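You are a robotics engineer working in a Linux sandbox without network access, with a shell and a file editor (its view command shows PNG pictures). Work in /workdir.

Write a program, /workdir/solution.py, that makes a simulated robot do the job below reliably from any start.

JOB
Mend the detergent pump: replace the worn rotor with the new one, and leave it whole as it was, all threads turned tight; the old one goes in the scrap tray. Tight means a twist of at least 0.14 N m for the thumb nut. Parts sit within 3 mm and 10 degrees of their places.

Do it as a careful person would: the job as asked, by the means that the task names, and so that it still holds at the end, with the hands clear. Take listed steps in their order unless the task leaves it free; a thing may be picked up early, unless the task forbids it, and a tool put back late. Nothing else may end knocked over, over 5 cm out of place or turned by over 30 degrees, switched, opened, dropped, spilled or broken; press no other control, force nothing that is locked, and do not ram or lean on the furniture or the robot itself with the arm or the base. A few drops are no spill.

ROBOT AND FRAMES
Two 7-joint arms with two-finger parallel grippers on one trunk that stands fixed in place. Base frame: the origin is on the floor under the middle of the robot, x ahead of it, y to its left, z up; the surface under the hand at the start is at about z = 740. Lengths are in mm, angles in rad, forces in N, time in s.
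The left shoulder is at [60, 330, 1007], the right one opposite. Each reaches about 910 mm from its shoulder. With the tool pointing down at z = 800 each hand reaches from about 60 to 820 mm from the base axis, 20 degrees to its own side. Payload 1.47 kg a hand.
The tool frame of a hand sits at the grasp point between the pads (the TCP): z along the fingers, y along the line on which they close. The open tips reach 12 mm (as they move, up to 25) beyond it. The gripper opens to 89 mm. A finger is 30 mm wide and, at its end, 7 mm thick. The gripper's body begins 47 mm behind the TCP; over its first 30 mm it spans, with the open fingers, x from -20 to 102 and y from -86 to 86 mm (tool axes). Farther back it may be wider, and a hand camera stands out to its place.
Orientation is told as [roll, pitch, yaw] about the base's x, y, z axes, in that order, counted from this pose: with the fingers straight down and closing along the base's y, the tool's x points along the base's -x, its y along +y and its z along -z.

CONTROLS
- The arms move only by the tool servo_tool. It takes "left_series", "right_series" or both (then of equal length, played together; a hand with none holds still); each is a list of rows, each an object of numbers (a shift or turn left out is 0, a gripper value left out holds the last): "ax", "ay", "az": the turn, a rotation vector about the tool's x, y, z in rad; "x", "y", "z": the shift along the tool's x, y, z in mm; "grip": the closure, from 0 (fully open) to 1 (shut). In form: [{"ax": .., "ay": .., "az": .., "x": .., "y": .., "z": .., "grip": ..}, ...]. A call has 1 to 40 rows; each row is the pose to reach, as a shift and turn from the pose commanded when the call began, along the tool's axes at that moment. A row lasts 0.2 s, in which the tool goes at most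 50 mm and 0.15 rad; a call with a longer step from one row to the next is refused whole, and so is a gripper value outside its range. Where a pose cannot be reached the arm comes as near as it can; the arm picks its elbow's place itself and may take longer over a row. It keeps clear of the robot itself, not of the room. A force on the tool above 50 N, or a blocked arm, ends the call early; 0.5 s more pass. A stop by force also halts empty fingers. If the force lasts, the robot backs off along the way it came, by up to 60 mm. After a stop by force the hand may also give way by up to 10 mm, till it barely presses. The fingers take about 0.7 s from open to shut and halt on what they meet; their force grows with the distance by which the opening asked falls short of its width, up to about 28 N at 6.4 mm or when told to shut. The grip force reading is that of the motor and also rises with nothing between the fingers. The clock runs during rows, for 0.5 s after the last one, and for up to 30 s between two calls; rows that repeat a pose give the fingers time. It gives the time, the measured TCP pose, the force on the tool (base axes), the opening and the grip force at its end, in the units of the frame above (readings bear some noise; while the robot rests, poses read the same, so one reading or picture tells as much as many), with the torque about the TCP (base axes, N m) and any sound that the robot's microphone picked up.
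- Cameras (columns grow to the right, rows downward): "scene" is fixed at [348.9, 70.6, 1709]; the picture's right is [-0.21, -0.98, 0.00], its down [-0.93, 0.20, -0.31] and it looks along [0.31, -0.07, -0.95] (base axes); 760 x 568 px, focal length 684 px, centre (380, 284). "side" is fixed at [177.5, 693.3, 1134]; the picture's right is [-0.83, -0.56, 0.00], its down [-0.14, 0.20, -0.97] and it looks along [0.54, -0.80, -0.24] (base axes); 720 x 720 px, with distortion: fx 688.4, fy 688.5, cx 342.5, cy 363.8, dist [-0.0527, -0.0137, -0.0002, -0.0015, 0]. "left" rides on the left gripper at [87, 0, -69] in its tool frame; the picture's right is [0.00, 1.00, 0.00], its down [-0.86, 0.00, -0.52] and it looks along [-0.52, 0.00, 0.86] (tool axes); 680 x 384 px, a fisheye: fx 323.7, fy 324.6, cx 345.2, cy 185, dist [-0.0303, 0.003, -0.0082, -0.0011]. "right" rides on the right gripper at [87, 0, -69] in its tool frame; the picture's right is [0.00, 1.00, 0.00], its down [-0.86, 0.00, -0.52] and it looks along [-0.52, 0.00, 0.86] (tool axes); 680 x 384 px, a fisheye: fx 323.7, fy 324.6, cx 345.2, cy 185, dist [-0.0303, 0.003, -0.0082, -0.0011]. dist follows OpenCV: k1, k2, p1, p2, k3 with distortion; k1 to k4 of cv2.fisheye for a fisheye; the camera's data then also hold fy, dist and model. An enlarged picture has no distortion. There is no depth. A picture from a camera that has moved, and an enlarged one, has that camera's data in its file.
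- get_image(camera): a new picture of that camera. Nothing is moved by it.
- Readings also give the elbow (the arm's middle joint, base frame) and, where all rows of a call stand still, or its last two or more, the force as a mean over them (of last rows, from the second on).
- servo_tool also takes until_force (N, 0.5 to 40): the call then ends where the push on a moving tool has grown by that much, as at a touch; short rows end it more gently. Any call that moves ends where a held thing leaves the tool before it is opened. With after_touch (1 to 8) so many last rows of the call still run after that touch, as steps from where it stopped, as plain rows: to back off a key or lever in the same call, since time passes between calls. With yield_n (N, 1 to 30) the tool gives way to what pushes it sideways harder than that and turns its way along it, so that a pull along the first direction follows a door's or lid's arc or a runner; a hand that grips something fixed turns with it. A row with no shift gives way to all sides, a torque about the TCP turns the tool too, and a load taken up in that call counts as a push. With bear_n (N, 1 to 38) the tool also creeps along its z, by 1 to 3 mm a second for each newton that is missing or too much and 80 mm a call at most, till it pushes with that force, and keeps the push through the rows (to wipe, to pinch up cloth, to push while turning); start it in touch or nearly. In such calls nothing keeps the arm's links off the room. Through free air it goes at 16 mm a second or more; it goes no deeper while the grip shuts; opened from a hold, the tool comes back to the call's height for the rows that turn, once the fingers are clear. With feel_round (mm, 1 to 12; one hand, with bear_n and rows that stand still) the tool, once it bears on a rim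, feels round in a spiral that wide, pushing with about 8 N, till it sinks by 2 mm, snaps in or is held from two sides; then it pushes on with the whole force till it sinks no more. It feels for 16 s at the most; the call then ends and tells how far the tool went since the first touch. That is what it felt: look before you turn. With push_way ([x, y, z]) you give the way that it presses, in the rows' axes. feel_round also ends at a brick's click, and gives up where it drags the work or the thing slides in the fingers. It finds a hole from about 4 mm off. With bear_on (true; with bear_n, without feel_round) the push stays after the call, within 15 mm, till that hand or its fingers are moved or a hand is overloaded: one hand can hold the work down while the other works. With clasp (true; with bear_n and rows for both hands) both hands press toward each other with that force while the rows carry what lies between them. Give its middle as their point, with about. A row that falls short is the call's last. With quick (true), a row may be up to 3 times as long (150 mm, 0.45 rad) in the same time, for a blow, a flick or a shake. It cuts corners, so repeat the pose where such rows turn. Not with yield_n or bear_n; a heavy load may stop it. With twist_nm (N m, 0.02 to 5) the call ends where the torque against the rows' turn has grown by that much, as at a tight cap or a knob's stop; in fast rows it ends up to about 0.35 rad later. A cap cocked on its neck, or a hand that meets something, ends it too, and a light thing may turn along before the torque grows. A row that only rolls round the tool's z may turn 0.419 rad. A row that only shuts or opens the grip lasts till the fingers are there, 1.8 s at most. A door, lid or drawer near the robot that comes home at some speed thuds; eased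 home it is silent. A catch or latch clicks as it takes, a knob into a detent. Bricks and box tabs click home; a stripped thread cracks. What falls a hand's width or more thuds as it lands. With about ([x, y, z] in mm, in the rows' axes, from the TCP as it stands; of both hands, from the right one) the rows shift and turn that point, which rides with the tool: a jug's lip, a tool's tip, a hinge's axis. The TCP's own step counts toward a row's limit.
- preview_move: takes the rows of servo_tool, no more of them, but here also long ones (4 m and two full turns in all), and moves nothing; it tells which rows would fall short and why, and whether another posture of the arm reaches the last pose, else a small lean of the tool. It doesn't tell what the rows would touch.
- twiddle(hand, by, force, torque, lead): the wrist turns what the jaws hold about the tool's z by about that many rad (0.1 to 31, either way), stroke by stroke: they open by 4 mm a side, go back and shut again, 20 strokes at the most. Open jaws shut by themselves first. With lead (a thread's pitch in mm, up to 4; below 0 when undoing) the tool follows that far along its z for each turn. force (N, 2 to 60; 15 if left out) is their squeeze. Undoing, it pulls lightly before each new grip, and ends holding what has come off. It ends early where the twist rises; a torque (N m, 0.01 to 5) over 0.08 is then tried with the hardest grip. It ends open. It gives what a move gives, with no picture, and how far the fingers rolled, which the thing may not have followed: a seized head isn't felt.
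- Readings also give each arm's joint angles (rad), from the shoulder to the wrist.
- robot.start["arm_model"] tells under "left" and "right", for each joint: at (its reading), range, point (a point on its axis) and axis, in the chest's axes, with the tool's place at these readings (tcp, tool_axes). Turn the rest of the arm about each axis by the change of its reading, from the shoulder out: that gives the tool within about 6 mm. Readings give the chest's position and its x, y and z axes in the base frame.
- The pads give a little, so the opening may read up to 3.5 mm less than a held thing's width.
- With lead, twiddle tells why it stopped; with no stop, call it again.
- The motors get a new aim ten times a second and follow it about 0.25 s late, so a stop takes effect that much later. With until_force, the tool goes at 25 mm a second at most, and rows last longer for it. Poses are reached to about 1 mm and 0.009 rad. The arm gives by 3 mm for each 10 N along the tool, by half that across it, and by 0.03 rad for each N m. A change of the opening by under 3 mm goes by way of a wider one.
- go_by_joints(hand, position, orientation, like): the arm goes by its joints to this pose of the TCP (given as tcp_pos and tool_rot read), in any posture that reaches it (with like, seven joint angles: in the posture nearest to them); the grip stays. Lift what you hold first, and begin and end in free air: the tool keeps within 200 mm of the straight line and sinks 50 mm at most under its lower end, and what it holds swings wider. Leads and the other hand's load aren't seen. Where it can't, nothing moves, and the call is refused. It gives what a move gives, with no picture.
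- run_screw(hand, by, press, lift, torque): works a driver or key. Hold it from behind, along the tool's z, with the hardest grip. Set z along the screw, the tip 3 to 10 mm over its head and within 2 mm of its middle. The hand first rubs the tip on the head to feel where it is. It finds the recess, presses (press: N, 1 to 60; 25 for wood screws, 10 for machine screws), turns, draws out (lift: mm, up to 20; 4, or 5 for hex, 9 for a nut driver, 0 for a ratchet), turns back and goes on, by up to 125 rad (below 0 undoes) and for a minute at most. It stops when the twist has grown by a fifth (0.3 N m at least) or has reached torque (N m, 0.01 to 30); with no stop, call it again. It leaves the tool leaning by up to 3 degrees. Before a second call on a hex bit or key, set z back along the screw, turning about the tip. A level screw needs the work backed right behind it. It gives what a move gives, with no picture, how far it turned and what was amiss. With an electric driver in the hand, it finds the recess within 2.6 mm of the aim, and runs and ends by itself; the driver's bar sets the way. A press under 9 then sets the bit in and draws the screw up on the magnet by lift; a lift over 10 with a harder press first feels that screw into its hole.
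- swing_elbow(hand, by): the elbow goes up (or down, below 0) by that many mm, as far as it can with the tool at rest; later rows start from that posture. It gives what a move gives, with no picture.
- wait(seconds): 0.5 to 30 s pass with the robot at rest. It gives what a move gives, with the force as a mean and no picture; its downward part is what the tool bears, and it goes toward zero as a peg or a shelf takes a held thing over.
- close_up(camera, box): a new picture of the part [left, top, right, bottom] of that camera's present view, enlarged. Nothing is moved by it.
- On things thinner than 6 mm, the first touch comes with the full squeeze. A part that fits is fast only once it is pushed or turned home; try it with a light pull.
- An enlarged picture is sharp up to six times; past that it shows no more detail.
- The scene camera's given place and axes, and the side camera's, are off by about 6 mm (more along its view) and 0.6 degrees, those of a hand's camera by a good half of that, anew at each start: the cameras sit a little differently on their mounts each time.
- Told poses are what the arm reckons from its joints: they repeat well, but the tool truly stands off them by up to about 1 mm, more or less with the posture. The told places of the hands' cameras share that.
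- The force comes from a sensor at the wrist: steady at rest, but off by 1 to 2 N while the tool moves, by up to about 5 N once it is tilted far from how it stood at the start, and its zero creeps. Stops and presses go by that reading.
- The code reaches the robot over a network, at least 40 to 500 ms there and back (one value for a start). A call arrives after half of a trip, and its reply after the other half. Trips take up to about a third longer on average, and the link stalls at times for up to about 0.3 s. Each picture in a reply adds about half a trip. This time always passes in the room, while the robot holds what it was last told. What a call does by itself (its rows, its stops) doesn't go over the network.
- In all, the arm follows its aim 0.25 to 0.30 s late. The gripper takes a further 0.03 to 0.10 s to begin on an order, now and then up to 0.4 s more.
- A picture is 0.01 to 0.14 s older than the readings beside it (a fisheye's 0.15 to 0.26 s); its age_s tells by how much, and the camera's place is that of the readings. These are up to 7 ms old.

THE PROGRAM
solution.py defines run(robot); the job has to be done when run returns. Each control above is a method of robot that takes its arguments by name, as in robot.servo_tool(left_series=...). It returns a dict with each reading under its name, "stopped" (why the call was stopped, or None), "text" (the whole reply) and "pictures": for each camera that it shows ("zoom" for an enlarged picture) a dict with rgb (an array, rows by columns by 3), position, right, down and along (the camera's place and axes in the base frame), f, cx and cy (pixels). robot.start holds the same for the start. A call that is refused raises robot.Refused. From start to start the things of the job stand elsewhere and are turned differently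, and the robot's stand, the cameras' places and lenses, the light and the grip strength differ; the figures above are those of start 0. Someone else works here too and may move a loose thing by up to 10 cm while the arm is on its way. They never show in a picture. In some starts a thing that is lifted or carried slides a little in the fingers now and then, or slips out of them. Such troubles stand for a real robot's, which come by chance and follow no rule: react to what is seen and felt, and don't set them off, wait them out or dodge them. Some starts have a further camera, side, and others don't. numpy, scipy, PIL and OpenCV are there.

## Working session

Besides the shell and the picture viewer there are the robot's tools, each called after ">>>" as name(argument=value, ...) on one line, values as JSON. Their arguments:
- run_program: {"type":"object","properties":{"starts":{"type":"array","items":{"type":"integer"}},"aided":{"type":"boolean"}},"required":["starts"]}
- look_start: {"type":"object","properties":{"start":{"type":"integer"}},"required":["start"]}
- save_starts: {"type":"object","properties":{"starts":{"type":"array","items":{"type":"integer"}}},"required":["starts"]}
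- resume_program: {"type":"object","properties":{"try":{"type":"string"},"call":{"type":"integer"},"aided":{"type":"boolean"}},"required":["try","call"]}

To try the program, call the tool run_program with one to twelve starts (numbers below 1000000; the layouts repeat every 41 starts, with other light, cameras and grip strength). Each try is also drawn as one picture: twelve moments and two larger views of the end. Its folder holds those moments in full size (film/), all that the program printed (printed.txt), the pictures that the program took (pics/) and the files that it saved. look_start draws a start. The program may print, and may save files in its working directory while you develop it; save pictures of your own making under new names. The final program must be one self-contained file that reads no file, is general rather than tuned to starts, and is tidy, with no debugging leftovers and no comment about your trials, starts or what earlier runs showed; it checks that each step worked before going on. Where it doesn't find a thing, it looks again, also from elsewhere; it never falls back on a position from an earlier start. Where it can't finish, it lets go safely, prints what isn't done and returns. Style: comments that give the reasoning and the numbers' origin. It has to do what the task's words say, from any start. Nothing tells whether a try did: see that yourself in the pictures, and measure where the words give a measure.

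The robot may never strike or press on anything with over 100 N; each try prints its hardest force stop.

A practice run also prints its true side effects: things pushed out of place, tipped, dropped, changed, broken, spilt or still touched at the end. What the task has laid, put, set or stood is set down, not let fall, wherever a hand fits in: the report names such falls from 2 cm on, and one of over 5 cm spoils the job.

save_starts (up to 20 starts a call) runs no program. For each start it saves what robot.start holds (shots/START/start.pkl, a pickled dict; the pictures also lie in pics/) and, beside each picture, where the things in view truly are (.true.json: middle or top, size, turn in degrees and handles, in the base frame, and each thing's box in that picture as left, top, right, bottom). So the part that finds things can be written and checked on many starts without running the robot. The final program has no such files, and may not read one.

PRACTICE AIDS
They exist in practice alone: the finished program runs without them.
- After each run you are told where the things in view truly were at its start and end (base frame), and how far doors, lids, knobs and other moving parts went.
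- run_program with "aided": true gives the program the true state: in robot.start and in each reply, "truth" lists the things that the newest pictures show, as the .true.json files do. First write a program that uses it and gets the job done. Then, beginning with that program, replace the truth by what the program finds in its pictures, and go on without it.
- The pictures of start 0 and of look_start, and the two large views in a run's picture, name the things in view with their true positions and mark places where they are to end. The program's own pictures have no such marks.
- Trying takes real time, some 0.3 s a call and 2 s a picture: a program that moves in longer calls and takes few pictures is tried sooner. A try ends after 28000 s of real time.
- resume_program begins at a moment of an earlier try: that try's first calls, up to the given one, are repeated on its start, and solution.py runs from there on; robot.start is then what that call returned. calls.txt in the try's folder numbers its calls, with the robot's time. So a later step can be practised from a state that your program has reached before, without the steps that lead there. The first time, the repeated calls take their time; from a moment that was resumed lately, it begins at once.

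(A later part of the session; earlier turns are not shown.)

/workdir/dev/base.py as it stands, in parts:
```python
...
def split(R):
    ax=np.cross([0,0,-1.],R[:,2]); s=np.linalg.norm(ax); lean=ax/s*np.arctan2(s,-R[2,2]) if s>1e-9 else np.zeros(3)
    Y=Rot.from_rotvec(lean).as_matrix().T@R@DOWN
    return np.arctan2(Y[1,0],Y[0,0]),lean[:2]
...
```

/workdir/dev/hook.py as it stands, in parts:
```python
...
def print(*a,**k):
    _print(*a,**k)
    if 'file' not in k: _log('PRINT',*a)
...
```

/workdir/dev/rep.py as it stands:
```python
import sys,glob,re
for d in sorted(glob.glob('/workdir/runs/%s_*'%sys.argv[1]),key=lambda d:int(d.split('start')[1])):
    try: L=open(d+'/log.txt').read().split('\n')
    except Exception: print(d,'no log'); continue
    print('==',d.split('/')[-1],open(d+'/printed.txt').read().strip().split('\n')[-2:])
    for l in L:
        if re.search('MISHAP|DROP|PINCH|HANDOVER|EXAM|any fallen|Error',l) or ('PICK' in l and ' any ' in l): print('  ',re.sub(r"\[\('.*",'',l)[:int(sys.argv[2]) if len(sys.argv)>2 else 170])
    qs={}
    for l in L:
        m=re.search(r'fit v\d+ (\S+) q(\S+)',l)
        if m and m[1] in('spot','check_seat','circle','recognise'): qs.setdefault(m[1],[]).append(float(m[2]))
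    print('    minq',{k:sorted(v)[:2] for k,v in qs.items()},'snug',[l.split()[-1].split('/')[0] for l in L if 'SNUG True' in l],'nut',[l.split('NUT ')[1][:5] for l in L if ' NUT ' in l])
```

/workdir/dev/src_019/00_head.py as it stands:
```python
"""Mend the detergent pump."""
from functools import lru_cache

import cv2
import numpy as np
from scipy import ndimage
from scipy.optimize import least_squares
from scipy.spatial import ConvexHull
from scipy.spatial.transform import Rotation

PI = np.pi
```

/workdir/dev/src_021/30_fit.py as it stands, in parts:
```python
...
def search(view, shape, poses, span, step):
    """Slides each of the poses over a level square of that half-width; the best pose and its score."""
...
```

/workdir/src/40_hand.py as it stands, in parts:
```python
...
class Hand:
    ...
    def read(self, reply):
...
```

>>> run_program(starts=[94,97,101,85,87,88,82,126], aided=true)

```text
start 94: the program ran to its end; ended at 1313 s after 551 calls; force stops 0; side effects: none; picture: runs/027_start94/film.png
truly, at the start (base frame, mm): new rotor middle [696.0, 316.0, 753.0], turned 73.0 degrees; pump cover middle [570.0, 260.0, 809.0], turned -90.0 degrees; thumb nut middle [570.0, 308.0, 810.0], turned -90.0 degrees; thumb nut middle [570.0, 212.0, 810.0], turned -90.0 degrees; worn rotor middle [570.0, 260.0, 799.0], turned -90.0 degrees; scrap tray top [607.0, 8.0, 744.0], turned 23.0 degrees; scrap tray middle [607.0, 8.0, 754.0], turned 23.0 degrees
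truly, at the end (base frame, mm): new rotor middle [570.0, 260.0, 799.0], turned 90.0 degrees; pump cover middle [570.0, 260.0, 809.0], turned 90.0 degrees; thumb nut middle [570.0, 308.0, 810.0], turned 155.0 degrees; thumb nut middle [570.0, 212.0, 810.0], turned 134.0 degrees; worn rotor middle [608.0, 8.0, 756.0], turned -120.0 degrees; scrap tray top [607.0, 8.0, 744.0], turned 23.0 degrees
the thumb nut slipped out of the fingers; trying again
the fingers missed the thumb nut; trying again
the new rotor slipped out of the fingers; trying again
the cover slipped out of the fingers; trying again
the thumb nut is not where it was; trying again
The pump is mended.
t 1312.7 views 63

start 97: the program ran to its end; ended at 1959 s after 774 calls; force stops 0; side effects: none; picture: runs/027_start97/film.png
truly, at the start (base frame, mm): new rotor middle [744.0, -174.0, 753.0], turned -10.0 degrees; pump cover middle [670.0, 110.0, 809.0], turned -90.0 degrees; thumb nut middle [670.0, 158.0, 810.0], turned -90.0 degrees; thumb nut middle [670.0, 62.0, 810.0], turned -90.0 degrees; worn rotor middle [670.0, 110.0, 799.0], turned -90.0 degrees; scrap tray top [789.0, 31.0, 744.0], turned 80.0 degrees
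truly, at the end (base frame, mm): new rotor middle [670.0, 110.0, 799.0], turned 90.0 degrees; pump cover middle [670.0, 109.0, 809.0], turned -90.0 degrees; thumb nut middle [670.0, 62.0, 810.0], turned -38.0 degrees; thumb nut middle [670.0, 158.0, 810.0], turned -76.0 degrees; worn rotor middle [784.0, 34.0, 756.0], turned -22.0 degrees; scrap tray top [789.0, 31.0, 744.0], turned 80.0 degrees
the new rotor slipped out of the fingers; trying again
the cover slipped out of the fingers; trying again
the cover is not where it was; trying again
the thumb nut slipped out of the fingers; trying again
the thumb nut is not where it was; trying again
The pump is mended.
t 1958.9 views 101

start 101: the program ran to its end; ended at 1113 s after 544 calls; force stops 0; side effects: none; picture: runs/027_start101/film.png
truly, at the start (base frame, mm): new rotor middle [700.0, -177.0, 753.0], turned -26.0 degrees; pump cover middle [620.0, 160.0, 809.0], turned -90.0 degrees; thumb nut middle [620.0, 208.0, 810.0], turned -90.0 degrees; thumb nut middle [620.0, 112.0, 810.0], turned -90.0 degrees; worn rotor middle [620.0, 160.0, 799.0], turned -90.0 degrees; scrap tray top [725.0, -42.0, 744.0], turned -94.0 degrees; scrap tray middle [725.0, -42.0, 754.0], turned -94.0 degrees
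truly, at the end (base frame, mm): new rotor middle [620.0, 160.0, 799.0], turned -90.0 degrees; pump cover middle [620.0, 159.0, 809.0], turned -90.0 degrees; thumb nut middle [620.0, 208.0, 810.0], turned 40.0 degrees; thumb nut middle [620.0, 112.0, 810.0], turned 160.0 degrees; worn rotor middle [725.0, -42.0, 756.0], turned 151.0 degrees; scrap tray top [725.0, -42.0, 744.0], turned -94.0 degrees
the thumb nut slipped out of the fingers; trying again
the cover slipped out of the fingers; trying again
the worn rotor slipped out of the fingers; trying again
the cover is not seated; trying again
the thumb nut is not where it was; trying again
the thumb nut slipped out of the fingers; trying again
The pump is mended.
t 1113.1 views 67

start 85: the program ran to its end; ended at 1294 s after 549 calls; force stops 0; side effects: none; picture: runs/027_start85/film.png
truly, at the start (base frame, mm): new rotor middle [688.0, 54.0, 753.0], turned 2.0 degrees; pump cover middle [620.0, 260.0, 809.0], turned -90.0 degrees; thumb nut middle [620.0, 308.0, 810.0], turned -90.0 degrees; thumb nut middle [620.0, 212.0, 810.0], turned -90.0 degrees; worn rotor middle [620.0, 260.0, 799.0], turned -90.0 degrees; scrap tray top [565.0, -11.0, 744.0], turned -70.0 degrees; scrap tray middle [565.0, -11.0, 754.0], turned -70.0 degrees
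truly, at the end (base frame, mm): new rotor middle [620.0, 260.0, 799.0], turned -90.0 degrees; pump cover middle [620.0, 260.0, 809.0], turned -90.0 degrees; thumb nut middle [620.0, 308.0, 810.0], turned 170.0 degrees; thumb nut middle [620.0, 212.0, 810.0], turned 94.0 degrees; worn rotor middle [564.0, -12.0, 756.0], turned -125.0 degrees; scrap tray top [565.0, -11.0, 744.0], turned -70.0 degrees
the thumb nut slipped out of the fingers; trying again
  return fnb._ureduce(a, func=_nanmedian, keepdims=keepdims,
the new rotor slipped out of the fingers; trying again
the cover slipped out of the fingers; trying again
the thumb nut is not where it was; trying again
the thumb nut is not where it was; trying again
The pump is mended.
t 1293.3 views 67

start 87: the program ran to its end; ended at 1512 s after 631 calls; force stops 0; side effects: none; picture: runs/027_start87/film.png
truly, at the start (base frame, mm): new rotor middle [595.0, 23.0, 753.0], turned -17.0 degrees; pump cover middle [570.0, 210.0, 809.0], turned -90.0 degrees; thumb nut middle [570.0, 258.0, 810.0], turned -90.0 degrees; thumb nut middle [570.0, 162.0, 810.0], turned -90.0 degrees; worn rotor middle [570.0, 210.0, 799.0], turned -90.0 degrees; scrap tray top [736.0, -116.0, 744.0], turned -112.0 degrees
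truly, at the end (base frame, mm): new rotor middle [570.0, 210.0, 799.0], turned 90.0 degrees; pump cover middle [570.0, 210.0, 809.0], turned 90.0 degrees; thumb nut middle [570.0, 258.0, 810.0], turned 87.0 degrees; thumb nut middle [570.0, 162.0, 810.0], turned 42.0 degrees; worn rotor middle [730.0, -108.0, 756.0], turned -30.0 degrees; scrap tray top [736.0, -116.0, 744.0], turned -112.0 degrees
the thumb nut slipped out of the fingers; trying again
the new rotor slipped out of the fingers; trying again
the cover slipped out of the fingers; trying again
the fingers met something on their way to the cover; trying again
the thumb nut is not where it was; trying again
the thumb nut is not where it was; trying again
The pump is mended.
t 1512.2 views 71

start 88: the program ran to its end; ended at 1002 s after 455 calls; force stops 0; side effects: none; picture: runs/027_start88/film.png
truly, at the start (base frame, mm): new rotor middle [542.0, -6.0, 753.0], turned 39.0 degrees; pump cover middle [570.0, 160.0, 809.0], turned -90.0 degrees; thumb nut middle [570.0, 208.0, 810.0], turned -90.0 degrees; thumb nut middle [570.0, 112.0, 810.0], turned -90.0 degrees; worn rotor middle [570.0, 160.0, 799.0], turned -90.0 degrees; scrap tray top [636.0, -135.0, 744.0], turned -72.0 degrees; scrap tray middle [636.0, -135.0, 754.0], turned -72.0 degrees
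truly, at the end (base frame, mm): new rotor middle [570.0, 160.0, 799.0], turned -90.0 degrees; pump cover middle [570.0, 159.0, 809.0], turned -90.0 degrees; thumb nut middle [570.0, 208.0, 810.0], turned 168.0 degrees; thumb nut middle [570.0, 112.0, 810.0], turned -61.0 degrees; worn rotor middle [637.0, -135.0, 756.0], turned -38.0 degrees; scrap tray top [636.0, -135.0, 744.0], turned -72.0 degrees
the thumb nut slipped out of the fingers; trying again
the cover slipped out of the fingers; trying again
the new rotor slipped out of the fingers; trying again
the thumb nut is not where it was; trying again
The pump is mended.
t 1001.9 views 50

start 82: the program ran to its end; ended at 787 s after 394 calls; force stops 0; side effects: none; picture: runs/027_start82/film.png
truly, at the start (base frame, mm): new rotor middle [572.0, -35.0, 753.0], turned -40.0 degrees; pump cover middle [620.0, 110.0, 809.0], turned -90.0 degrees; thumb nut middle [620.0, 158.0, 810.0], turned -90.0 degrees; thumb nut middle [620.0, 62.0, 810.0], turned -90.0 degrees; worn rotor middle [620.0, 110.0, 799.0], turned -90.0 degrees; scrap tray top [655.0, -158.0, 744.0], turned 175.0 degrees; scrap tray middle [655.0, -158.0, 754.0], turned 175.0 degrees
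truly, at the end (base frame, mm): new rotor middle [620.0, 110.0, 799.0], turned -90.0 degrees; pump cover middle [619.0, 110.0, 809.0], turned -90.0 degrees; thumb nut middle [620.0, 158.0, 810.0], turned -174.0 degrees; thumb nut middle [620.0, 62.0, 810.0], turned -2.0 degrees; worn rotor middle [642.0, -148.0, 756.0], turned 140.0 degrees; scrap tray top [655.0, -159.0, 744.0], turned 175.0 degrees
the worn rotor slipped out of the fingers; trying again
the cover slipped out of the fingers; trying again
the thumb nut slipped out of the fingers; trying again
The pump is mended.
t 786.7 views 50

start 126: the program ran to its end; ended at 1383 s after 596 calls; force stops 0; side effects: none; picture: runs/027_start126/film.png
truly, at the start (base frame, mm): new rotor middle [688.0, 54.0, 753.0], turned 2.0 degrees; pump cover middle [620.0, 260.0, 809.0], turned -90.0 degrees; thumb nut middle [620.0, 308.0, 810.0], turned -90.0 degrees; thumb nut middle [620.0, 212.0, 810.0], turned -90.0 degrees; worn rotor middle [620.0, 260.0, 799.0], turned -90.0 degrees; scrap tray top [565.0, -11.0, 744.0], turned -70.0 degrees; scrap tray middle [565.0, -11.0, 754.0], turned -70.0 degrees
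truly, at the end (base frame, mm): new rotor middle [620.0, 260.0, 799.0], turned -90.0 degrees; pump cover middle [620.0, 260.0, 809.0], turned -90.0 degrees; thumb nut middle [620.0, 308.0, 810.0], turned 145.0 degrees; thumb nut middle [620.0, 212.0, 810.0], turned -175.0 degrees; worn rotor middle [565.0, -10.0, 756.0], turned -123.0 degrees; scrap tray top [565.0, -11.0, 744.0], turned -70.0 degrees
the new rotor slipped out of the fingers; trying again
the cover slipped out of the fingers; trying again
the thumb nut slipped out of the fingers; trying again
The pump is mended.
t 1383.1 views 71
```

```bash
cd /workdir && cat > dev/moved.py <<'E'
import sys,glob,re,ast
for d in sorted(glob.glob('/workdir/runs/%s_*'%sys.argv[1])):
    L=open(d+'/log.txt').read().split('\n'); print('==',d.split('/')[-1])
    for i,l in enumerate(L):
        if 'MISHAP' in l and ('not where' in l or 'shifted' in l or 'not seated' in l or 'missed' in l or 'met some' in l):
            p=[k for k in L[:i] if ' PICK ' in k][-1]; name=re.search(r'PICK \S+ (thumb nut|cover|\S+ rotor)',p)[1]
            T=ast.literal_eval(l[l.index('[('):]); T=[t[1:] for t in T if name in t[0]]
            prev=[k for k in L[:i] if 'MISHAP' in k and '[(' in k]
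            P=[t[1:] for t in ast.literal_eval(prev[-1][prev[-1].index('[('):]) if name in t[0]] if prev else None
            print(' ',l[:l.index('[(')].replace('MISHAP',''),'| believed',re.search(r'\[[^\]]*\]',p)[0],'| true',T,'| earlier',prev and prev[-1][:7],P)
E
python dev/moved.py 027 | cut -c1-330; grep -c "not where" runs/019_*/printed.txt | tr '\n' ' '
```

```text
== 027_start101
   667.2 c314  the cover is not seated  | believed [489.1 276.3 739.6] | true [([621.0, 160.0, 809.0], -90.0, 0)] | earlier  386.1  [([488.0, 276.0, 751.0], -13.0, 0)]
   752.8 c359  the thumb nut is not where it was  | believed [504.1 164.2 739.6] | true [([481.0, 158.0, 748.0], 51.0, 0), ([520.0, 68.0, 748.0], 108.0, 0)] | earlier  667.2  [([481.0, 158.0, 748.0], 51.0, 0), ([520.0, 68.0, 748.0], 108.0, 0)]
== 027_start126
== 027_start82
== 027_start85
   902.1 c371  the thumb nut is not where it was  | believed [520.5 340.6 740.3] | true [([523.0, 365.0, 748.0], -176.0, 0), ([516.0, 173.0, 750.0], 125.0, 90)] | earlier  624.5  [([523.0, 365.0, 748.0], -176.0, 0), ([516.0, 173.0, 750.0], 125.0, 90)]
  1083.8 c456  the thumb nut is not where it was  | believed [504.2 212.1 740.3] | true [([620.0, 308.0, 810.0], 170.0, 0), ([516.0, 173.0, 750.0], 125.0, 90)] | earlier  902.1  [([523.0, 365.0, 748.0], -176.0, 0), ([516.0, 173.0, 750.0], 125.0, 90)]
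== 027_start87
  1038.1 c404  the fingers met something on their way to the cover  | believed [424.6 324.3 740. ] | true [([443.0, 208.0, 751.0], -82.0, 180)] | earlier  544.9  [([443.0, 208.0, 751.0], -82.0, 180)]
  1176.8 c458  the thumb nut is not where it was  | believed [440.4 211.3 740. ] | true [([384.0, 218.0, 750.0], -116.0, 54), ([457.0, 117.0, 748.0], 120.0, 0)] | earlier 1038.1  [([390.0, 213.0, 748.0], -143.0, 0), ([457.0, 117.0, 748.0], 120.0, 0)]
  1348.9 c544  the thumb nut is not where it was  | believed [456.6 116.3 740. ] | true [([570.0, 258.0, 810.0], 87.0, 0), ([531.0, 60.0, 748.0], 120.0, 0)] | earlier 1176.8  [([384.0, 218.0, 750.0], -116.0, 54), ([457.0, 117.0, 748.0], 120.0, 0)]
== 027_start88
   824.9 c369  the thumb nut is not where it was  | believed [454.9 132.1 739.6] | true [([570.0, 208.0, 810.0], 168.0, 0), ([425.0, 121.0, 748.0], -159.0, 0)] | earlier  586.8  [([455.0, 212.0, 748.0], -131.0, 0), ([425.0, 121.0, 748.0], -159.0, 0)]
== 027_start94
   295.6 c128  the fingers missed the thumb nut  | believed [448.5 167.1 757.4] | true [([456.0, 308.0, 748.0], -129.0, 0), ([405.0, 198.0, 748.0], -124.0, 180)] | earlier  237.4  [([456.0, 308.0, 748.0], -129.0, 0), ([448.0, 167.0, 748.0], -130.0, 180)]
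  1103.5 c456  the thumb nut is not where it was  | believed [456.  210.8 739.7] | true [([570.0, 308.0, 810.0], 155.0, 0), ([417.0, 189.0, 750.0], 108.0, 90)] | earlier  611.0  [([456.0, 308.0, 748.0], -129.0, 0), ([417.0, 188.0, 750.0], 105.0, 90)]
== 027_start97
   786.4 c319  the cover is not where it was  | believed [440.9  83.2 739.4] | true [([441.0, 82.0, 757.0], -54.0, 7)] | earlier  692.6  [([589.0, 99.0, 751.0], -92.0, 0)]
  1358.1 c557  the thumb nut is not where it was  | believed [552.7  68.1 739.4] | true [([415.0, 388.0, 750.0], -63.0, 90), ([670.0, 158.0, 810.0], -76.0, 0)] | earlier  947.7  [([415.0, 388.0, 750.0], -63.0, 90), ([513.0, 59.0, 748.0], 50.0, 180)]
runs/019_start16/printed.txt:0 runs/019_start17/printed.txt:0 runs/019_start18/printed.txt:0 runs/019_start19/printed.txt:0 runs/019_start49/printed.txt:0 runs/019_start50/printed.txt:1 runs/019_start51/printed.txt:0 runs/019_start52/printed.txt:1 runs/019_start53/printed.txt:0 runs/019_start54/printed.txt:0 runs/019_start55/printed.txt:0 runs/019_start56/printed.txt:0 
```

```bash
cd /workdir && python dev/rep.py 027 150 | cut -c1-170 | awk '/start85|start97/{f=1} /start87|start101/{f=0} f' | head -90
```

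```text
== 027_start85 ['The pump is mended.', 't 1293.3 views 67']
    134.0 c58 DROP at row 0 of 23
    140.7 c60 MISHAP the thumb nut slipped out of the fingers 
    156.4 c71 EXAM e008 thumb nut [631.24 168.68 740.3 ] False False
    202.0 c95 EXAM e011 thumb nut [616.69  17.23 740.3 ] False False
    262.4 c119 EXAM e014 thumb nut [505.63 689.48 740.3 ] False False
    302.5 c138 EXAM e016 thumb nut [641.44 318.24 740.3 ] [620.9 308.4 809.1] y168.3 t1.2 | T [620.0, 308.0] z808.0 y-22.0 t0
    302.5 c138 PICK left thumb nut any fallen [620.9 308.4 809.1] y168.3 t1.2 (array([620.7 , 308.3 , 836.98,   4.76,   0.  ,   0.  ]), 45.2, 'slant -0.0
    508.9 c223 DROP at row 11 of 14
    513.7 c225 MISHAP the new rotor slipped out of the fingers 
    539.6 c244 EXAM e029 new rotor [622.89  52.25 740.3 ] [623.   54.9 741.4] y-35.8 t0.3 | T [622.0, 55.0] z740.0 y144.0 t0
    539.6 c244 PICK left new rotor any fallen [623.   54.9 741.4] y-35.8 t0.3 (array([628.9 ,  54.26, 781.7 ,   3.49,  -0.  ,  -0.  ]), 40, 'slant -0.00'
    619.4 c274 DROP at row 9 of 15
    624.5 c276 MISHAP the cover slipped out of the fingers 
    700.4 c303 EXAM e039 cover [620.79 259.8  740.3 ] False False
    787.7 c327 EXAM e042 cover [500.79 411.8  740.3 ] False False
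    830.6 c344 EXAM e044 cover [616.79 335.8  740.3 ] [514.9 271.2 741.8] y74.6 t0.1 | T [514.0, 271.0] z740.0 y-106.0 t0
    830.6 c344 PICK left cover any fallen [514.9 271.2 741.8] y74.6 t0.1 (array([509.81, 262.61, 773.66,   1.19,  -0.  ,   0.  ]), 54, 'slant 0.00')
    902.1 c371 MISHAP the thumb nut is not where it was 
    929.0 c390 EXAM e052 thumb nut [524.39 364.95 740.3 ] [523.9 364.7 741.4] y166.9 t0.4 | T [523.0, 365.0] z740.0 y-176.0 t0
    929.0 c390 PICK left thumb nut any fallen [523.9 364.7 741.4] y166.9 t0.4 (array([523.84, 364.76, 769.26,   1.5 ,  -0.  ,  -0.  ]), 45.2, 'slant -0.0
   1083.8 c456 MISHAP the thumb nut is not where it was 
   1110.1 c475 EXAM e061 thumb nut [515.73 173.41 740.3 ] [523.9 178.  751.8] y-54.3 t90.2 | T [516.0, 173.0] z736.0 y125.0 t90
   1110.1 c475 PICK left thumb nut any fallen [523.9 178.  751.8] y-54.3 t90.2 (array([506.33, 165.31, 769.9 ,   0.98,   0.18,  -0.24]), 45.2, 'slant 1.2
    minq {'circle': [0.83, 0.83], 'recognise': [0.87, 0.95], 'spot': [0.0, 0.1], 'check_seat': [0.7, 0.99]} snug ['0.30', '0.38'] nut ['61.76', '61.82', '68.01', '61.29',
== 027_start97 ['The pump is mended.', 't 1958.9 views 101']
    326.2 c140 PICK right new rotor any  [ 743.5 -176.6  739.4] y169.9 t0.0 (array([ 743.45, -176.56,  778.5 ,    2.75,   -0.  ,   -0.  ]), 40, 'slant -0
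    383.5 c169 DROP at row 10 of 13
    388.7 c171 MISHAP the new rotor slipped out of the fingers 
    416.4 c190 EXAM e027 new rotor [666.33 118.43 739.4 ] [663.6  90.8 801.2] y12.4 t107.3 | T [660.0, 103.0] z778.0 y12.0 t108
    458.2 c193 PINCH new rotor left 12.4 [663.6  90.8 801.2] y12.4 t107.3
    508.5 c219 EXAM e029 new rotor [595.03 -12.78 739.4 ] [601.4 -22.8 748.2] y30.0 t88.5 | T [595.0, -12.0] z740.0 y30.0 t89
    508.5 c219 PICK right new rotor any fallen [601.4 -22.8 748.2] y30.0 t88.5 (array([588.05,   0.29, 772.09,   4.68,   0.09,   0.05]), 40, 'slant 1.64'
    600.9 c252 EXAM e032 new rotor [600.4  -23.22 739.4 ] [601.9 -21.6 739.6] y6.8 t0.0 | T [602.0, -22.0] z740.0 y7.0 t0
    630.9 c254 PICK left new rotor any fallen [601.9 -21.6 739.6] y6.8 t0.0 (array([601.89, -21.58, 778.66,   3.84,   0.  ,  -0.  ]), 40, 'slant -0.00')
    687.9 c284 DROP at row 10 of 13
    692.6 c286 MISHAP the cover slipped out of the fingers 
    728.8 c305 EXAM e041 cover [641.8  105.76 739.4 ] [588.5  99.2 740.1] y88.7 t0.2 | T [589.0, 99.0] z740.0 y-92.0 t0
    728.8 c305 PICK left cover any fallen [588.5  99.2 740.1] y88.7 t0.2 (array([581.25,  92.32, 772.04,   1.19,  -0.  ,   0.  ]), 54, 'slant 0.00')
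    786.4 c319 MISHAP the cover is not where it was 
    850.0 c353 EXAM e056 cover [436.87  83.21 739.4 ] [441.8  82.7 746.2] y126.4 t7.3 | T [441.0, 82.0] z740.0 y-54.0 t7
    876.4 c356 PICK right cover any fallen [441.8  82.7 746.2] y126.4 t7.3 (array([440.33,  81.93, 778.55,   4.52,   0.  ,   0.  ]), 54, 'slant 0.02')
    943.0 c388 DROP at row 9 of 11
    947.7 c390 MISHAP the thumb nut slipped out of the fingers 
   1006.8 c417 EXAM e066 thumb nut [682.   165.17 739.4 ] False False
   1042.7 c433 EXAM e068 thumb nut [693.1   96.55 739.4 ] False False
   1096.3 c453 EXAM e070 thumb nut [510.69  59.94 739.4 ] [512.5  58.9 756.7] y2.0 t178.2 | T [513.0, 59.0] z740.0 y50.0 t180
   1096.3 c453 PICK left thumb nut any fallen [512.5  58.9 756.7] y2.0 t178.2 (array([508.38,  52.44, 767.07,   1.6 ,   0.09,  -0.05]), 45.2, 'slant 3.04
   1170.2 c484 EXAM e073 thumb nut [549.33 156.1  739.4 ] [548.1 164.7 745. ] y5.7 t53.2 | T [549.0, 158.0] z733.0 y-48.0 t54
   1195.9 c487 PICK right thumb nut any fallen [548.1 164.7 745. ] y5.7 t53.2 (array([549.09, 156.62, 775.74,   4.05,   0.5 ,   0.06]), 45.2, 'slant -0.4
   1358.1 c557 MISHAP the thumb nut is not where it was 
   1385.7 c576 EXAM e082 thumb nut [684.1   96.11 739.4 ] False False
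   1430.7 c592 EXAM e084 thumb nut [761.12 117.29 739.4 ] False False
   1517.6 c619 EXAM e087 thumb nut [ 523.92 -597.73  739.4 ] False False
   1614.7 c645 EXAM e090 thumb nut [ 615.78 -604.65  739.4 ] False False
   1672.3 c665 EXAM e092 thumb nut [414.48 385.9  739.4 ] [422.2 391.7 750.1] y116.3 t89.5 | T [415.0, 388.0] z736.0 y-63.0 t90
   1699.1 c667 PICK right thumb nut any fallen [422.2 391.7 750.1] y116.3 t89.5 (array([403.84, 382.63, 769.75,   2.48,   0.27,  -0.54]), 45.2, 'slant -0
   1760.3 c698 EXAM e095 thumb nut [549.19  69.49 739.4 ] [557.8  65.5 744.6] y84.1 t52.7 | T [552.0, 69.0] z733.0 y-130.0 t54
   1785.9 c701 PICK right thumb nut any fallen [557.8  65.5 744.6] y84.1 t52.7 (array([541.43,  73.68, 769.75,   1.98,  -0.27,  -0.54]), 45.2, 'slant -0.
    minq {'circle': [0.82, 0.84], 'recognise': [0.11, 0.14], 'spot': [0.0, 0.33], 'check_seat': [0.79, 0.99]} snug ['0.34', '0.31'] nut ['62.29', '61.98', '67.51', '61.98
```

```bash
cd /workdir && grep -B9 "MISHAP the cover is not seated" runs/027_start101/log.txt | cut -c1-200; echo; grep -v '   \. ' runs/027_start87/log.txt | awk '/MISHAP the cover slipped/{f=1} f{print; n++} n>24{exit}' | cut -c1-170; for r in 019 021 025 027; do grep -h "check_seat" runs/${r}_*/log.txt | sed 's/.* q\([0-9.]*\).*/\1/' | sort | head -6 | tr '\n' ' '; echo; done
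```

```text
 657.2 c308    . l 16  [619.9, 160.5, 856.8] j [ 0.08  0.51  0.26  1.7  -0.14  0.96 -1.18] w 29.5 F [0.3, -0.1, 0.1] M [0.0, 0.05, -0.01]  
 657.2 c309   fit v040 check_hold q0.37 [619.9 159.5 825. ] y91.8 t0.1 moved [ 0.1  -0.73 -0.03]
 657.2 c309   fit v040 check_hold q0.84 [619.9 160.  824.6] y98.2 t0.2 moved [ 0.03  0.46 -0.42]
 657.2 c309 HOLD cover [ -0.4  -0.  -32.2] y8.2 t0.4 at [619.9 160.  824.6] y98.2 t0.2 | T [620.0, 160.0] z825.0 y-82.0 t0
 659.3 c310    . l 5  [620.4, 160.4, 850.9] j [ 0.06  0.52  0.28  1.7  -0.16  0.94 -1.32] w 29.5 F [0.4, 0.3, -0.1] M [-0.06, 0.05, 0.0]  
 664.8 c311    . l 25 {'until_force': 4} [621.0, 160.2, 829.8] j [ 0.06  0.56  0.27  1.71 -0.18  0.9  -1.31] w 29.5 F [0.6, -0.1, 0.7] M [0.04, 0.09, 0.0] stopped in row 25 (left hand): the force on t
 665.8 c312    . l 1  [620.0, 160.0, 829.8] j [ 0.06  0.55  0.27  1.72 -0.18  0.9  -1.31] w 41.5 F [0.4, 0.1, 0.5] M [-0.02, 0.06, 0.0]  
 667.2 c313    . l 4  [621.0, 160.7, 859.5] j [ 0.05  0.51  0.28  1.68 -0.16  0.97 -1.32] w 41.5 F [0.6, 0.2, 0.0] M [-0.03, 0.11, -0.01]  
 667.2 c314   fit v041 check_seat q0.58 [621.1 160.1 797.6] y-91.8 t0.0 moved [1.09 0.37 0.  ]
 667.2 c314 MISHAP the cover is not seated [('new rotor', [620.0, 160.0, 799.0], -90.0, 0), ('pump cover', [621.0, 160.0, 809.0], -90.0, 0), ('thumb nut', [481.0, 158.0, 748.0], 51.0, 0), ('thumb nut'

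 544.9 c255 MISHAP the cover slipped out of the fingers [('new rotor', [570.0, 210.0, 799.0], 90.0, 0), ('pump cover', [443.0, 208.0, 751.0], -82.0, 180), ('thumb nut', [
 544.9 c255 PRINT the cover slipped out of the fingers; trying again
 613.3 c282 EXAM e033 cover [570.57 209.75 740.  ] False False
 644.6 c283 SWING left [-1.031, 0.281, 1.388, 2.089, -0.323, 1.021, -1.998] [151.0, 381.1, 1286.2] [516.3, 199.4, 924.0] None
 655.5 c286 GO left [-0.276, -0.665, -0.201, 2.454, -0.129, 1.344, 0.138]
 707.2 c310 EXAM e036 cover [574.57 337.75 740.  ] False False
 786.4 c334 EXAM e039 cover [578.57 137.75 740.  ] False False
 856.5 c358 EXAM e042 cover [718.57 337.75 740.  ] False False
 944.4 c382 EXAM e045 cover [702.57   9.75 740.  ] False False
 975.3 c384 GO left [-0.278, -0.665, -0.202, 2.457, -0.127, 1.342, 0.133]
1004.1 c402 EXAM e047 cover [434.57 209.75 740.  ] [442.8 207.3 763.9] y98.6 t179.7 | T [443.0, 208.0] z740.0 y-82.0 t180
1004.1 c402 HUNT cover [442.8 207.3 763.9] y98.6 t179.7 | T [443.0, 208.0] z740.0 y-82.0 t180
1038.1 c404 MISHAP the fingers met something on their way to the cover [('new rotor', [570.0, 210.0, 799.0], 90.0, 0), ('pump cover', [443.0, 208.0, 751.0], -82.0, 180), 
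1038.1 c404 PRINT the fingers met something on their way to the cover; trying again
1069.5 c423 EXAM e049 cover [442.81 207.25 740.  ] [445.1 207.7 763.7] y98.8 t180.0 | T [443.0, 208.0] z740.0 y-82.0 t180
1069.5 c423 HUNT cover [445.1 207.7 763.7] y98.8 t180.0 | T [443.0, 208.0] z740.0 y-82.0 t180
1103.9 c426 PINCH cover left 71.8 [445.1 207.7 763.7] y98.8 t180.0
1130.0 c436 GO left [-0.278, -0.665, -0.201, 2.454, -0.127, 1.346, 0.136]
1130.0 c436 HANDOVER left -> right 30.0
1151.5 c443 GO right [-0.059, -0.803, -0.042, 2.543, -0.033, 1.403, 0.038]
1151.5 c443 PICK left cover straight  [345.4 148.4 740. ] y-144.9 t0.0 (array([345.35, 148.41, 771.9 ,   4.32,   0.  ,   0.  ]), 54, 'slant -0.00')
1154.9 c445   fit v050 spot q0.95 [345.3 146.7 740. ] y-145.0 t0.0 moved [-0.03  0.29  0.  ]
1154.9 c445 SPOT cover [345.3 146.7 740. ] y-145.0 t0.0 | T [346.0, 147.0] z740.0 y35.0 t0
1158.9 c448   fit v051 spot q0.80 [345.4 147.1 740. ] y-144.9 t0.0 moved [0.1  0.39 0.  ]
1158.9 c448 SPOT cover [345.4 147.1 740. ] y-144.9 t0.0 | T [346.0, 147.0] z740.0 y35.0 t0
0.71 0.73 0.73 0.73 0.74 0.74 
0.71 0.72 0.73 0.74 0.74 0.75 
0.70 0.71 0.71 0.71 0.73 0.74 
0.58 0.69 0.70 0.71 0.73 0.77 
```

```bash
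cd /workdir && ls && ls src dev && wc -l src/*.py && cat dev/build.sh && cat src/00_head.py src/10_geometry.py src/20_shapes.py
```

```text
__pycache__
dev
out
pics
runs
shots
solution.py
src
start0
dev:
base.py
build.sh
cam.py
ed.py
fk.py
hook.py
lib.py
mont.py
moved.py
rep.py
src_014
src_017
src_019
src_021
summ.py
t1.py
t10.py
t11.py
t12.py
t13.py
t14.py
t15.py
t16.py
t17.py
t18.py
t19.py
t2.py
t20.py
t21.py
t22.py
t3.py
t4.py
t5.py
t6.py
t7.py
t8.py
t9.py
x.py
x1.py
x2.py
x3.py
x4.py

src:
00_head.py
10_geometry.py
20_shapes.py
30_fit.py
35_colour.py
40_hand.py
50_parts.py
60_bench.py
70_job.py
   12 src/00_head.py
  114 src/10_geometry.py
  157 src/20_shapes.py
  137 src/30_fit.py
   55 src/35_colour.py
  241 src/40_hand.py
  134 src/50_parts.py
  589 src/60_bench.py
  298 src/70_job.py
 1737 total
#!/bin/bash
cd /workdir
if [ "$1" = final ]; then cat src/*.py > solution.py; else cat src/*.py dev/hook.py $1 > solution.py; fi
python -m py_compile solution.py && wc -l solution.py
"""Mend the detergent pump."""
from functools import lru_cache
from itertools import product

import cv2
import numpy as np
from scipy import ndimage
from scipy.optimize import least_squares
from scipy.spatial import ConvexHull
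from scipy.spatial.transform import Rotation

PI = np.pi


# ---------------------------------------------------------------- poses and pictures

def pose(xyz=(0, 0, 0), yaw=0.0, lean=(0, 0)):
    """A 4 x 4 pose: turned by yaw about z, then leant by a level rotation vector."""
    result = np.eye(4)
    result[:3, :3] = (Rotation.from_rotvec([*lean, 0]) * Rotation.from_rotvec([0, 0, yaw])).as_matrix()
    result[:3, 3] = xyz
    return result


def nudge(six):
    """The pose of a shift and a rotation vector."""
    result = pose(six[:3])
    result[:3, :3] = Rotation.from_rotvec(six[3:6]).as_matrix()
    return result


def pitched(angle):
    """A turn about the tool's y, the line on which the fingers close; above 0 the camera rises."""
    return nudge([0, 0, 0, 0, angle, 0])


def above(frame, by):
    return pose([0, 0, by]) @ frame


def inverse(frame):
    return np.linalg.inv(frame)


def carry(frame, points):
    return np.asarray(points, float) @ frame[:3, :3].T + frame[:3, 3]


def wrap(angle, period=2 * PI):
    return (angle + period / 2) % period - period / 2


def yaw_of(frame):
    return np.arctan2(frame[1, 0], frame[0, 0])


def tilt_of(frame):
    return np.arccos(np.clip(frame[2, 2], -1, 1))


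def slant_of(held):
    """The pitch of the tool at which a thing that is held so stands upright."""
    return wrap(np.arctan2(held[0, 2], -held[2, 2]) - 0.6) + 0.6


def gap(a, b):
    """The level distance between two points."""
    return float(np.hypot(a[0] - b[0], a[1] - b[1]))


def unit(vectors):
    return vectors / np.maximum(np.linalg.norm(vectors, axis=-1, keepdims=True), 1e-9)


def sample(image, pixels):
    """Bilinear values at an array of pixel places; NaN outside the picture."""
    at = (pixels - 0.5).astype(np.float32).reshape(len(pixels), -1, 2)
    values = cv2.remap(image, at, None, cv2.INTER_LINEAR, borderValue=(np.nan,) * 3)
    return values.reshape(pixels.shape[:-1] + image.shape[2:])


def told_camera(picture):
    camera = pose(picture["position"])
    axes = np.array([picture["right"], picture["down"], picture["along"]], float).T
    camera[:3, :3] = Rotation.from_matrix(axes).as_matrix()
    return camera


def project(lens, camera, points):
    """Where points show in a picture. Enlarged pictures and the scene camera have no distortion."""
    seen = carry(inverse(camera), points)
    across, depth = seen[..., :2], seen[..., 2:]
    if lens.get("model") == "fisheye":
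        radius = np.maximum(np.linalg.norm(across, axis=-1, keepdims=True), 1e-9)
        angle = np.arctan2(radius, depth)
        bent = angle * np.polyval([*lens["dist"][::-1], 1], angle ** 2)
        flat = across / radius * np.where(angle < 1.3, bent, 100)
    else:
        flat = across / np.maximum(depth, 1e-3)
    return flat * [lens["f"], lens.get("fy", lens["f"])] + [lens["cx"], lens["cy"]]


def enlarge(robot, name, lens, camera, point, half):
    """An enlarged picture of about half millimetres each way round a point."""
    size = np.array(lens["rgb"].shape[1::-1])
    reach = min(lens["f"] * half / np.linalg.norm(point - camera[:3, 3]), size[1] / 2)
    middle = np.clip(project(lens, camera, point), reach, size - reach)
    box = [int(v) for v in np.r_[middle - reach, middle + reach]]
    return robot.close_up(camera=name, box=box)["pictures"]["zoom"]


class View:
    """A picture with the pose of its camera, and the solids that are known to stand in it."""

    def __init__(self, picture, camera, hiders=()):
        self.lens, self.camera, self.hiders = picture, camera, hiders
        # In logarithms a colour step is the same in light and shade and under any colour cast.
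        # The 12 grey levels keep the grain of black things from growing into edges.
        self.log = np.log(cv2.GaussianBlur(picture["rgb"].astype(np.float32), (0, 0), 0.8) + 12)

    def pixels(self, points):
        return project(self.lens, self.camera, points)

    def scale(self, point):
        """Pixels to the millimetre at that point."""
        return self.lens["f"] / np.linalg.norm(point - self.camera[:3, 3])


# ---------------------------------------------------------------- shapes

# A tint weighs the logarithms of red, green and blue so that the thing's usual edge counts about 1.
DARK = np.array([-1.0, -1.0, -1.0]) / 0.9
GREEN = np.array([-0.6, 1.0, -0.4]) / 0.25 + 0.2 * DARK      # in shade little of its colour is left
RED = np.array([1.0, -0.6, -0.4]) / 0.3
WARM = np.array([1.0, 0.0, -1.0]) / 0.2
OCHRE = np.array([0.0, 1.0, -1.0]) / 0.2        # shows on the red tray as well as on the table
CLEAR = np.array([-1.3, -0.3, 0.9]) / 0.09      # the cover makes the table a little darker and bluer


class Solid:
    """A convex body. Without a tint it has no edges of its own and only stands in the way.

    Windows hide nothing; those that share one tint show only where they overlap, as the two ends
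    of a hole do. With either, an edge counts whichever side of it has more of the tint.
    """

    def __init__(self, corners, tint=None, window=False, either=False):
        self.corners, self.tint, self.window, self.either = np.array(corners, float), tint, window, either
        self.planes = np.unique(ConvexHull(self.corners).equations.round(5), axis=0)

    def entry(self, starts, ways, margin=0.0):
        """How far along their ways some rays enter the body, grown by margin; inf where they miss."""
        normals, offsets = self.planes[:, :3], self.planes[:, 3] - margin
        rate = ways @ normals.T
        rate = np.where(abs(rate) < 1e-9, 1e-9, rate)
        crossing = -(starts @ normals.T + offsets) / rate
        enters = np.where(rate < 0, crossing, 0).max(-1)
        leaves = np.where(rate > 0, crossing, np.inf).min(-1)
        return np.where(enters < leaves, enters, np.inf)


def lathe(profile, x=0.0, y=0.0):
    """The corners of a round body with these (radius, height) pairs."""
    turn = np.arange(32) * PI / 16
    return np.vstack([np.c_[x + r * np.cos(turn), y + r * np.sin(turn), np.full(32, z)] for r, z in profile])


def drum(radius, bottom, top, x=0.0, bevel=0.0):
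    ends = [(radius - bevel, bottom), (radius - bevel, top)]
    return lathe(ends + ([(radius, bottom + bevel), (radius, top - bevel)] if bevel else []), x)


def disc(radius, height, x=0.0):
    return drum(radius, height, height + 0.02, x)


def block(xs, ys, zs, round_by=0.0):
    """The corners of a box, its edges rounded by that radius."""
    signs = np.stack(np.meshgrid(*[[-1, 1]] * 3), -1).reshape(-1, 1, 3)
    ways = unit(np.stack(np.meshgrid(*[[0.0, 1.0]] * 3), -1).reshape(-1, 3)[1:])
    limits = np.array([xs, ys, zs], float)
    corners = limits.mean(1) + signs * (np.ptp(limits, axis=1) / 2 - round_by + round_by * ways)
    return np.unique(corners.reshape(-1, 3), axis=0)


def slab(half_x, half_y, height):
    return Solid(block((-half_x, half_x), (-half_y, half_y), (0, height)))


def lattice(solids, spacing):
    """Points that fill the boxes round these solids."""
    points = []
    for solid in solids:
        limits = zip(solid.corners.min(0), solid.corners.max(0))
        marks = [np.linspace(low, high, int((high - low) / spacing) + 2) for low, high in limits]
        points.append(np.stack(np.meshgrid(*marks), -1).reshape(-1, 3))
    return np.vstack(points)


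def filling(solid):
    """Some points through a solid, most of them near its faces."""
    middle = solid.corners.mean(0)
    picks = np.linspace(0, len(solid.corners) - 1, 24).astype(int)
    return middle + (solid.corners[picks] - middle) * np.resize([0.92, 0.92, 0.5], (24, 1))


# The sizes below were measured in enlarged pictures. Each thing's origin is under its middle.
# The pump's x runs through its studs, and these heights count from the table.
STUDS = (-48.0, 48.0)
STUD_TOP, SHAFT_TOP = 76.0, 60.0
ROTOR_SEAT, COVER_SEAT, NUT_SEAT = 46.0, 58.0, 62.0
NUT_FREE = 68.4          # where a nut rests on its stud before the thread takes it
KNOB_TOP = 80.0
PITCH = 1.0              # M6
TRAY_INSIDE, TRAY_FLOOR = (57.0, 47.0), 4.0


def nut_body(x=0.0, z=0.0):
    return Solid(lathe([(10.9, z + 5.9), (11.4, z + 6.9), (11.4, z + 15), (10.9, z + 16)], x), DARK)


def rotor_shape(tint):
    """The hub and the cross arm, with a grey pin and a roller at each end."""
    shape = [Solid(drum(7.9, 0, 25.2, bevel=0.5), tint),
             Solid(block((-20.9, 20.9), (-4.9, 4.9), (9.5, 12.3), 1.0), tint)]
    for x in (-16.5, 16.5):
        shape += [Solid(drum(1.8, 12.3, 12.7, x), -tint), Solid(drum(7, 0.5, 9.5, x))]
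    return shape


def cover_shape(either):
    """The clear plate, its knob and its two holes."""
    shape = [Solid(block((-60.2, 60.2), (-36.1, 36.1), (0.1, 3.8), 0.3), CLEAR.copy(), True, either),
             Solid(lathe([(15.1, 4), (15.1, 19.8), (14.5, 20.8)]), CLEAR.copy(), True, either)]
    for x in STUDS:
        hole = -CLEAR
        shape += [Solid(disc(3.85, z, x), hole, True, either) for z in (0, 4)]
    return shape


# Points along the cover's four sides, and the way out from each.
COVER_OUTWARD = np.repeat([[1, 0, 0], [-1, 0, 0], [0, 1, 0], [0, -1, 0]], 10, axis=0)
COVER_RIM = (COVER_OUTWARD + COVER_OUTWARD[:, [1, 0, 2]] * np.tile(np.linspace(-0.85, 0.85, 10), 4)[:, None]) * [60, 36, 0] + [0, 0, 2]
NUT = [nut_body(), Solid(drum(6, 0, 7), DARK), Solid(disc(3.4, 16.05), DARK.copy(), True)]
# The cream tube shows through the housing's rim. The body's glossy sides give no steady edge.
TUBE = [Solid(disc(28.1, 58), WARM, True), Solid(disc(28.2, 56.4), WARM, True)]
PUMP = TUBE + [nut_body(x, NUT_SEAT) for x in STUDS]
HOSES = np.array([[x, y, 52] for x in (-15, 15) for y in (48, 53, 58)], float)
# Body, feet, hoses, housing, posts and studs.
PUMP_BULK = [slab(62, 42, 46), slab(84, 12, 10), Solid(block((-20, 20), (0, 65), (0, 56))), Solid(drum(36, 0, COVER_SEAT))] + [
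    Solid(drum(radius, 0, top, x)) for x in STUDS for radius, top in ((8, COVER_SEAT), (3, STUD_TOP))]
TRAY = [Solid(np.vstack([lathe([(9, 1), (10.1, 26.5)], x, y) for x in (-50.2, 50.2) for y in (-40.2, 40.2)]), RED)]
TRAY_BULK = [slab(60, 50, TRAY_FLOOR)] + [
    Solid(block(xs, ys, (0, 28))) for side in (-1, 1)
    for xs, ys in ((sorted([57 * side, 60 * side]), (-50, 50)), ((-60, 60), sorted([47 * side, 50 * side])))]
# The leaflet is an A3 sheet that leans back along its x; its origin is at its lower edge.
SHEET = np.array([[x, y, z] for y in (-210, 210) for x, z in ((0, 0), (134, 265))], float)
LEAFLET = [Solid(np.vstack([SHEET, SHEET + [1, 0, 0]]), DARK * 4, either=True)]
LEAFLET_BULK = [Solid(np.vstack([SHEET, [[195, -210, 0], [195, 210, 0]]]))]


def finger_reach(opening):
    """How far the tips reach beyond the TCP; measured by touching the table at these openings."""
    return float(np.interp(opening, [0, 16, 22, 40, 62, 88.8], [24.7, 25.6, 25.3, 24.4, 21.3, 12.5]))


def fingers(opening):
    """The fingers in the tool's frame: on each side a thin tip, a thicker shank and the links."""
    tip, half = finger_reach(opening), opening / 2 - 0.3
    pieces = [(15, 7.5, tip, tip - 17), (15, 13, tip - 17, tip - 60), (18, 45, tip - 42, tip - 75)]
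    return [Solid(block((-wide, wide), sorted([side * half, side * (half + thick)]), (back, front)), DARK)
            for side in (-1, 1) for wide, thick, front, back in pieces]


# The gripper's body as the task gives it, the camera that stands out of it, and the wrist.
PALM = [Solid(block((-20, 45), (-86, 86), (-77, -47))), Solid(block((45, 112), (-30, 30), (-95, -47))),
        Solid(block((-45, 45), (-45, 45), (-290, -120)))]


@lru_cache
def hand_points(opening):
    """Points that stand for the hand's bulk, closest together at the tips."""
    return np.vstack([lattice(fingers(opening)[0::3], 8), lattice(fingers(opening) + PALM[:2], 22), lattice(PALM[2:], 50)])
```

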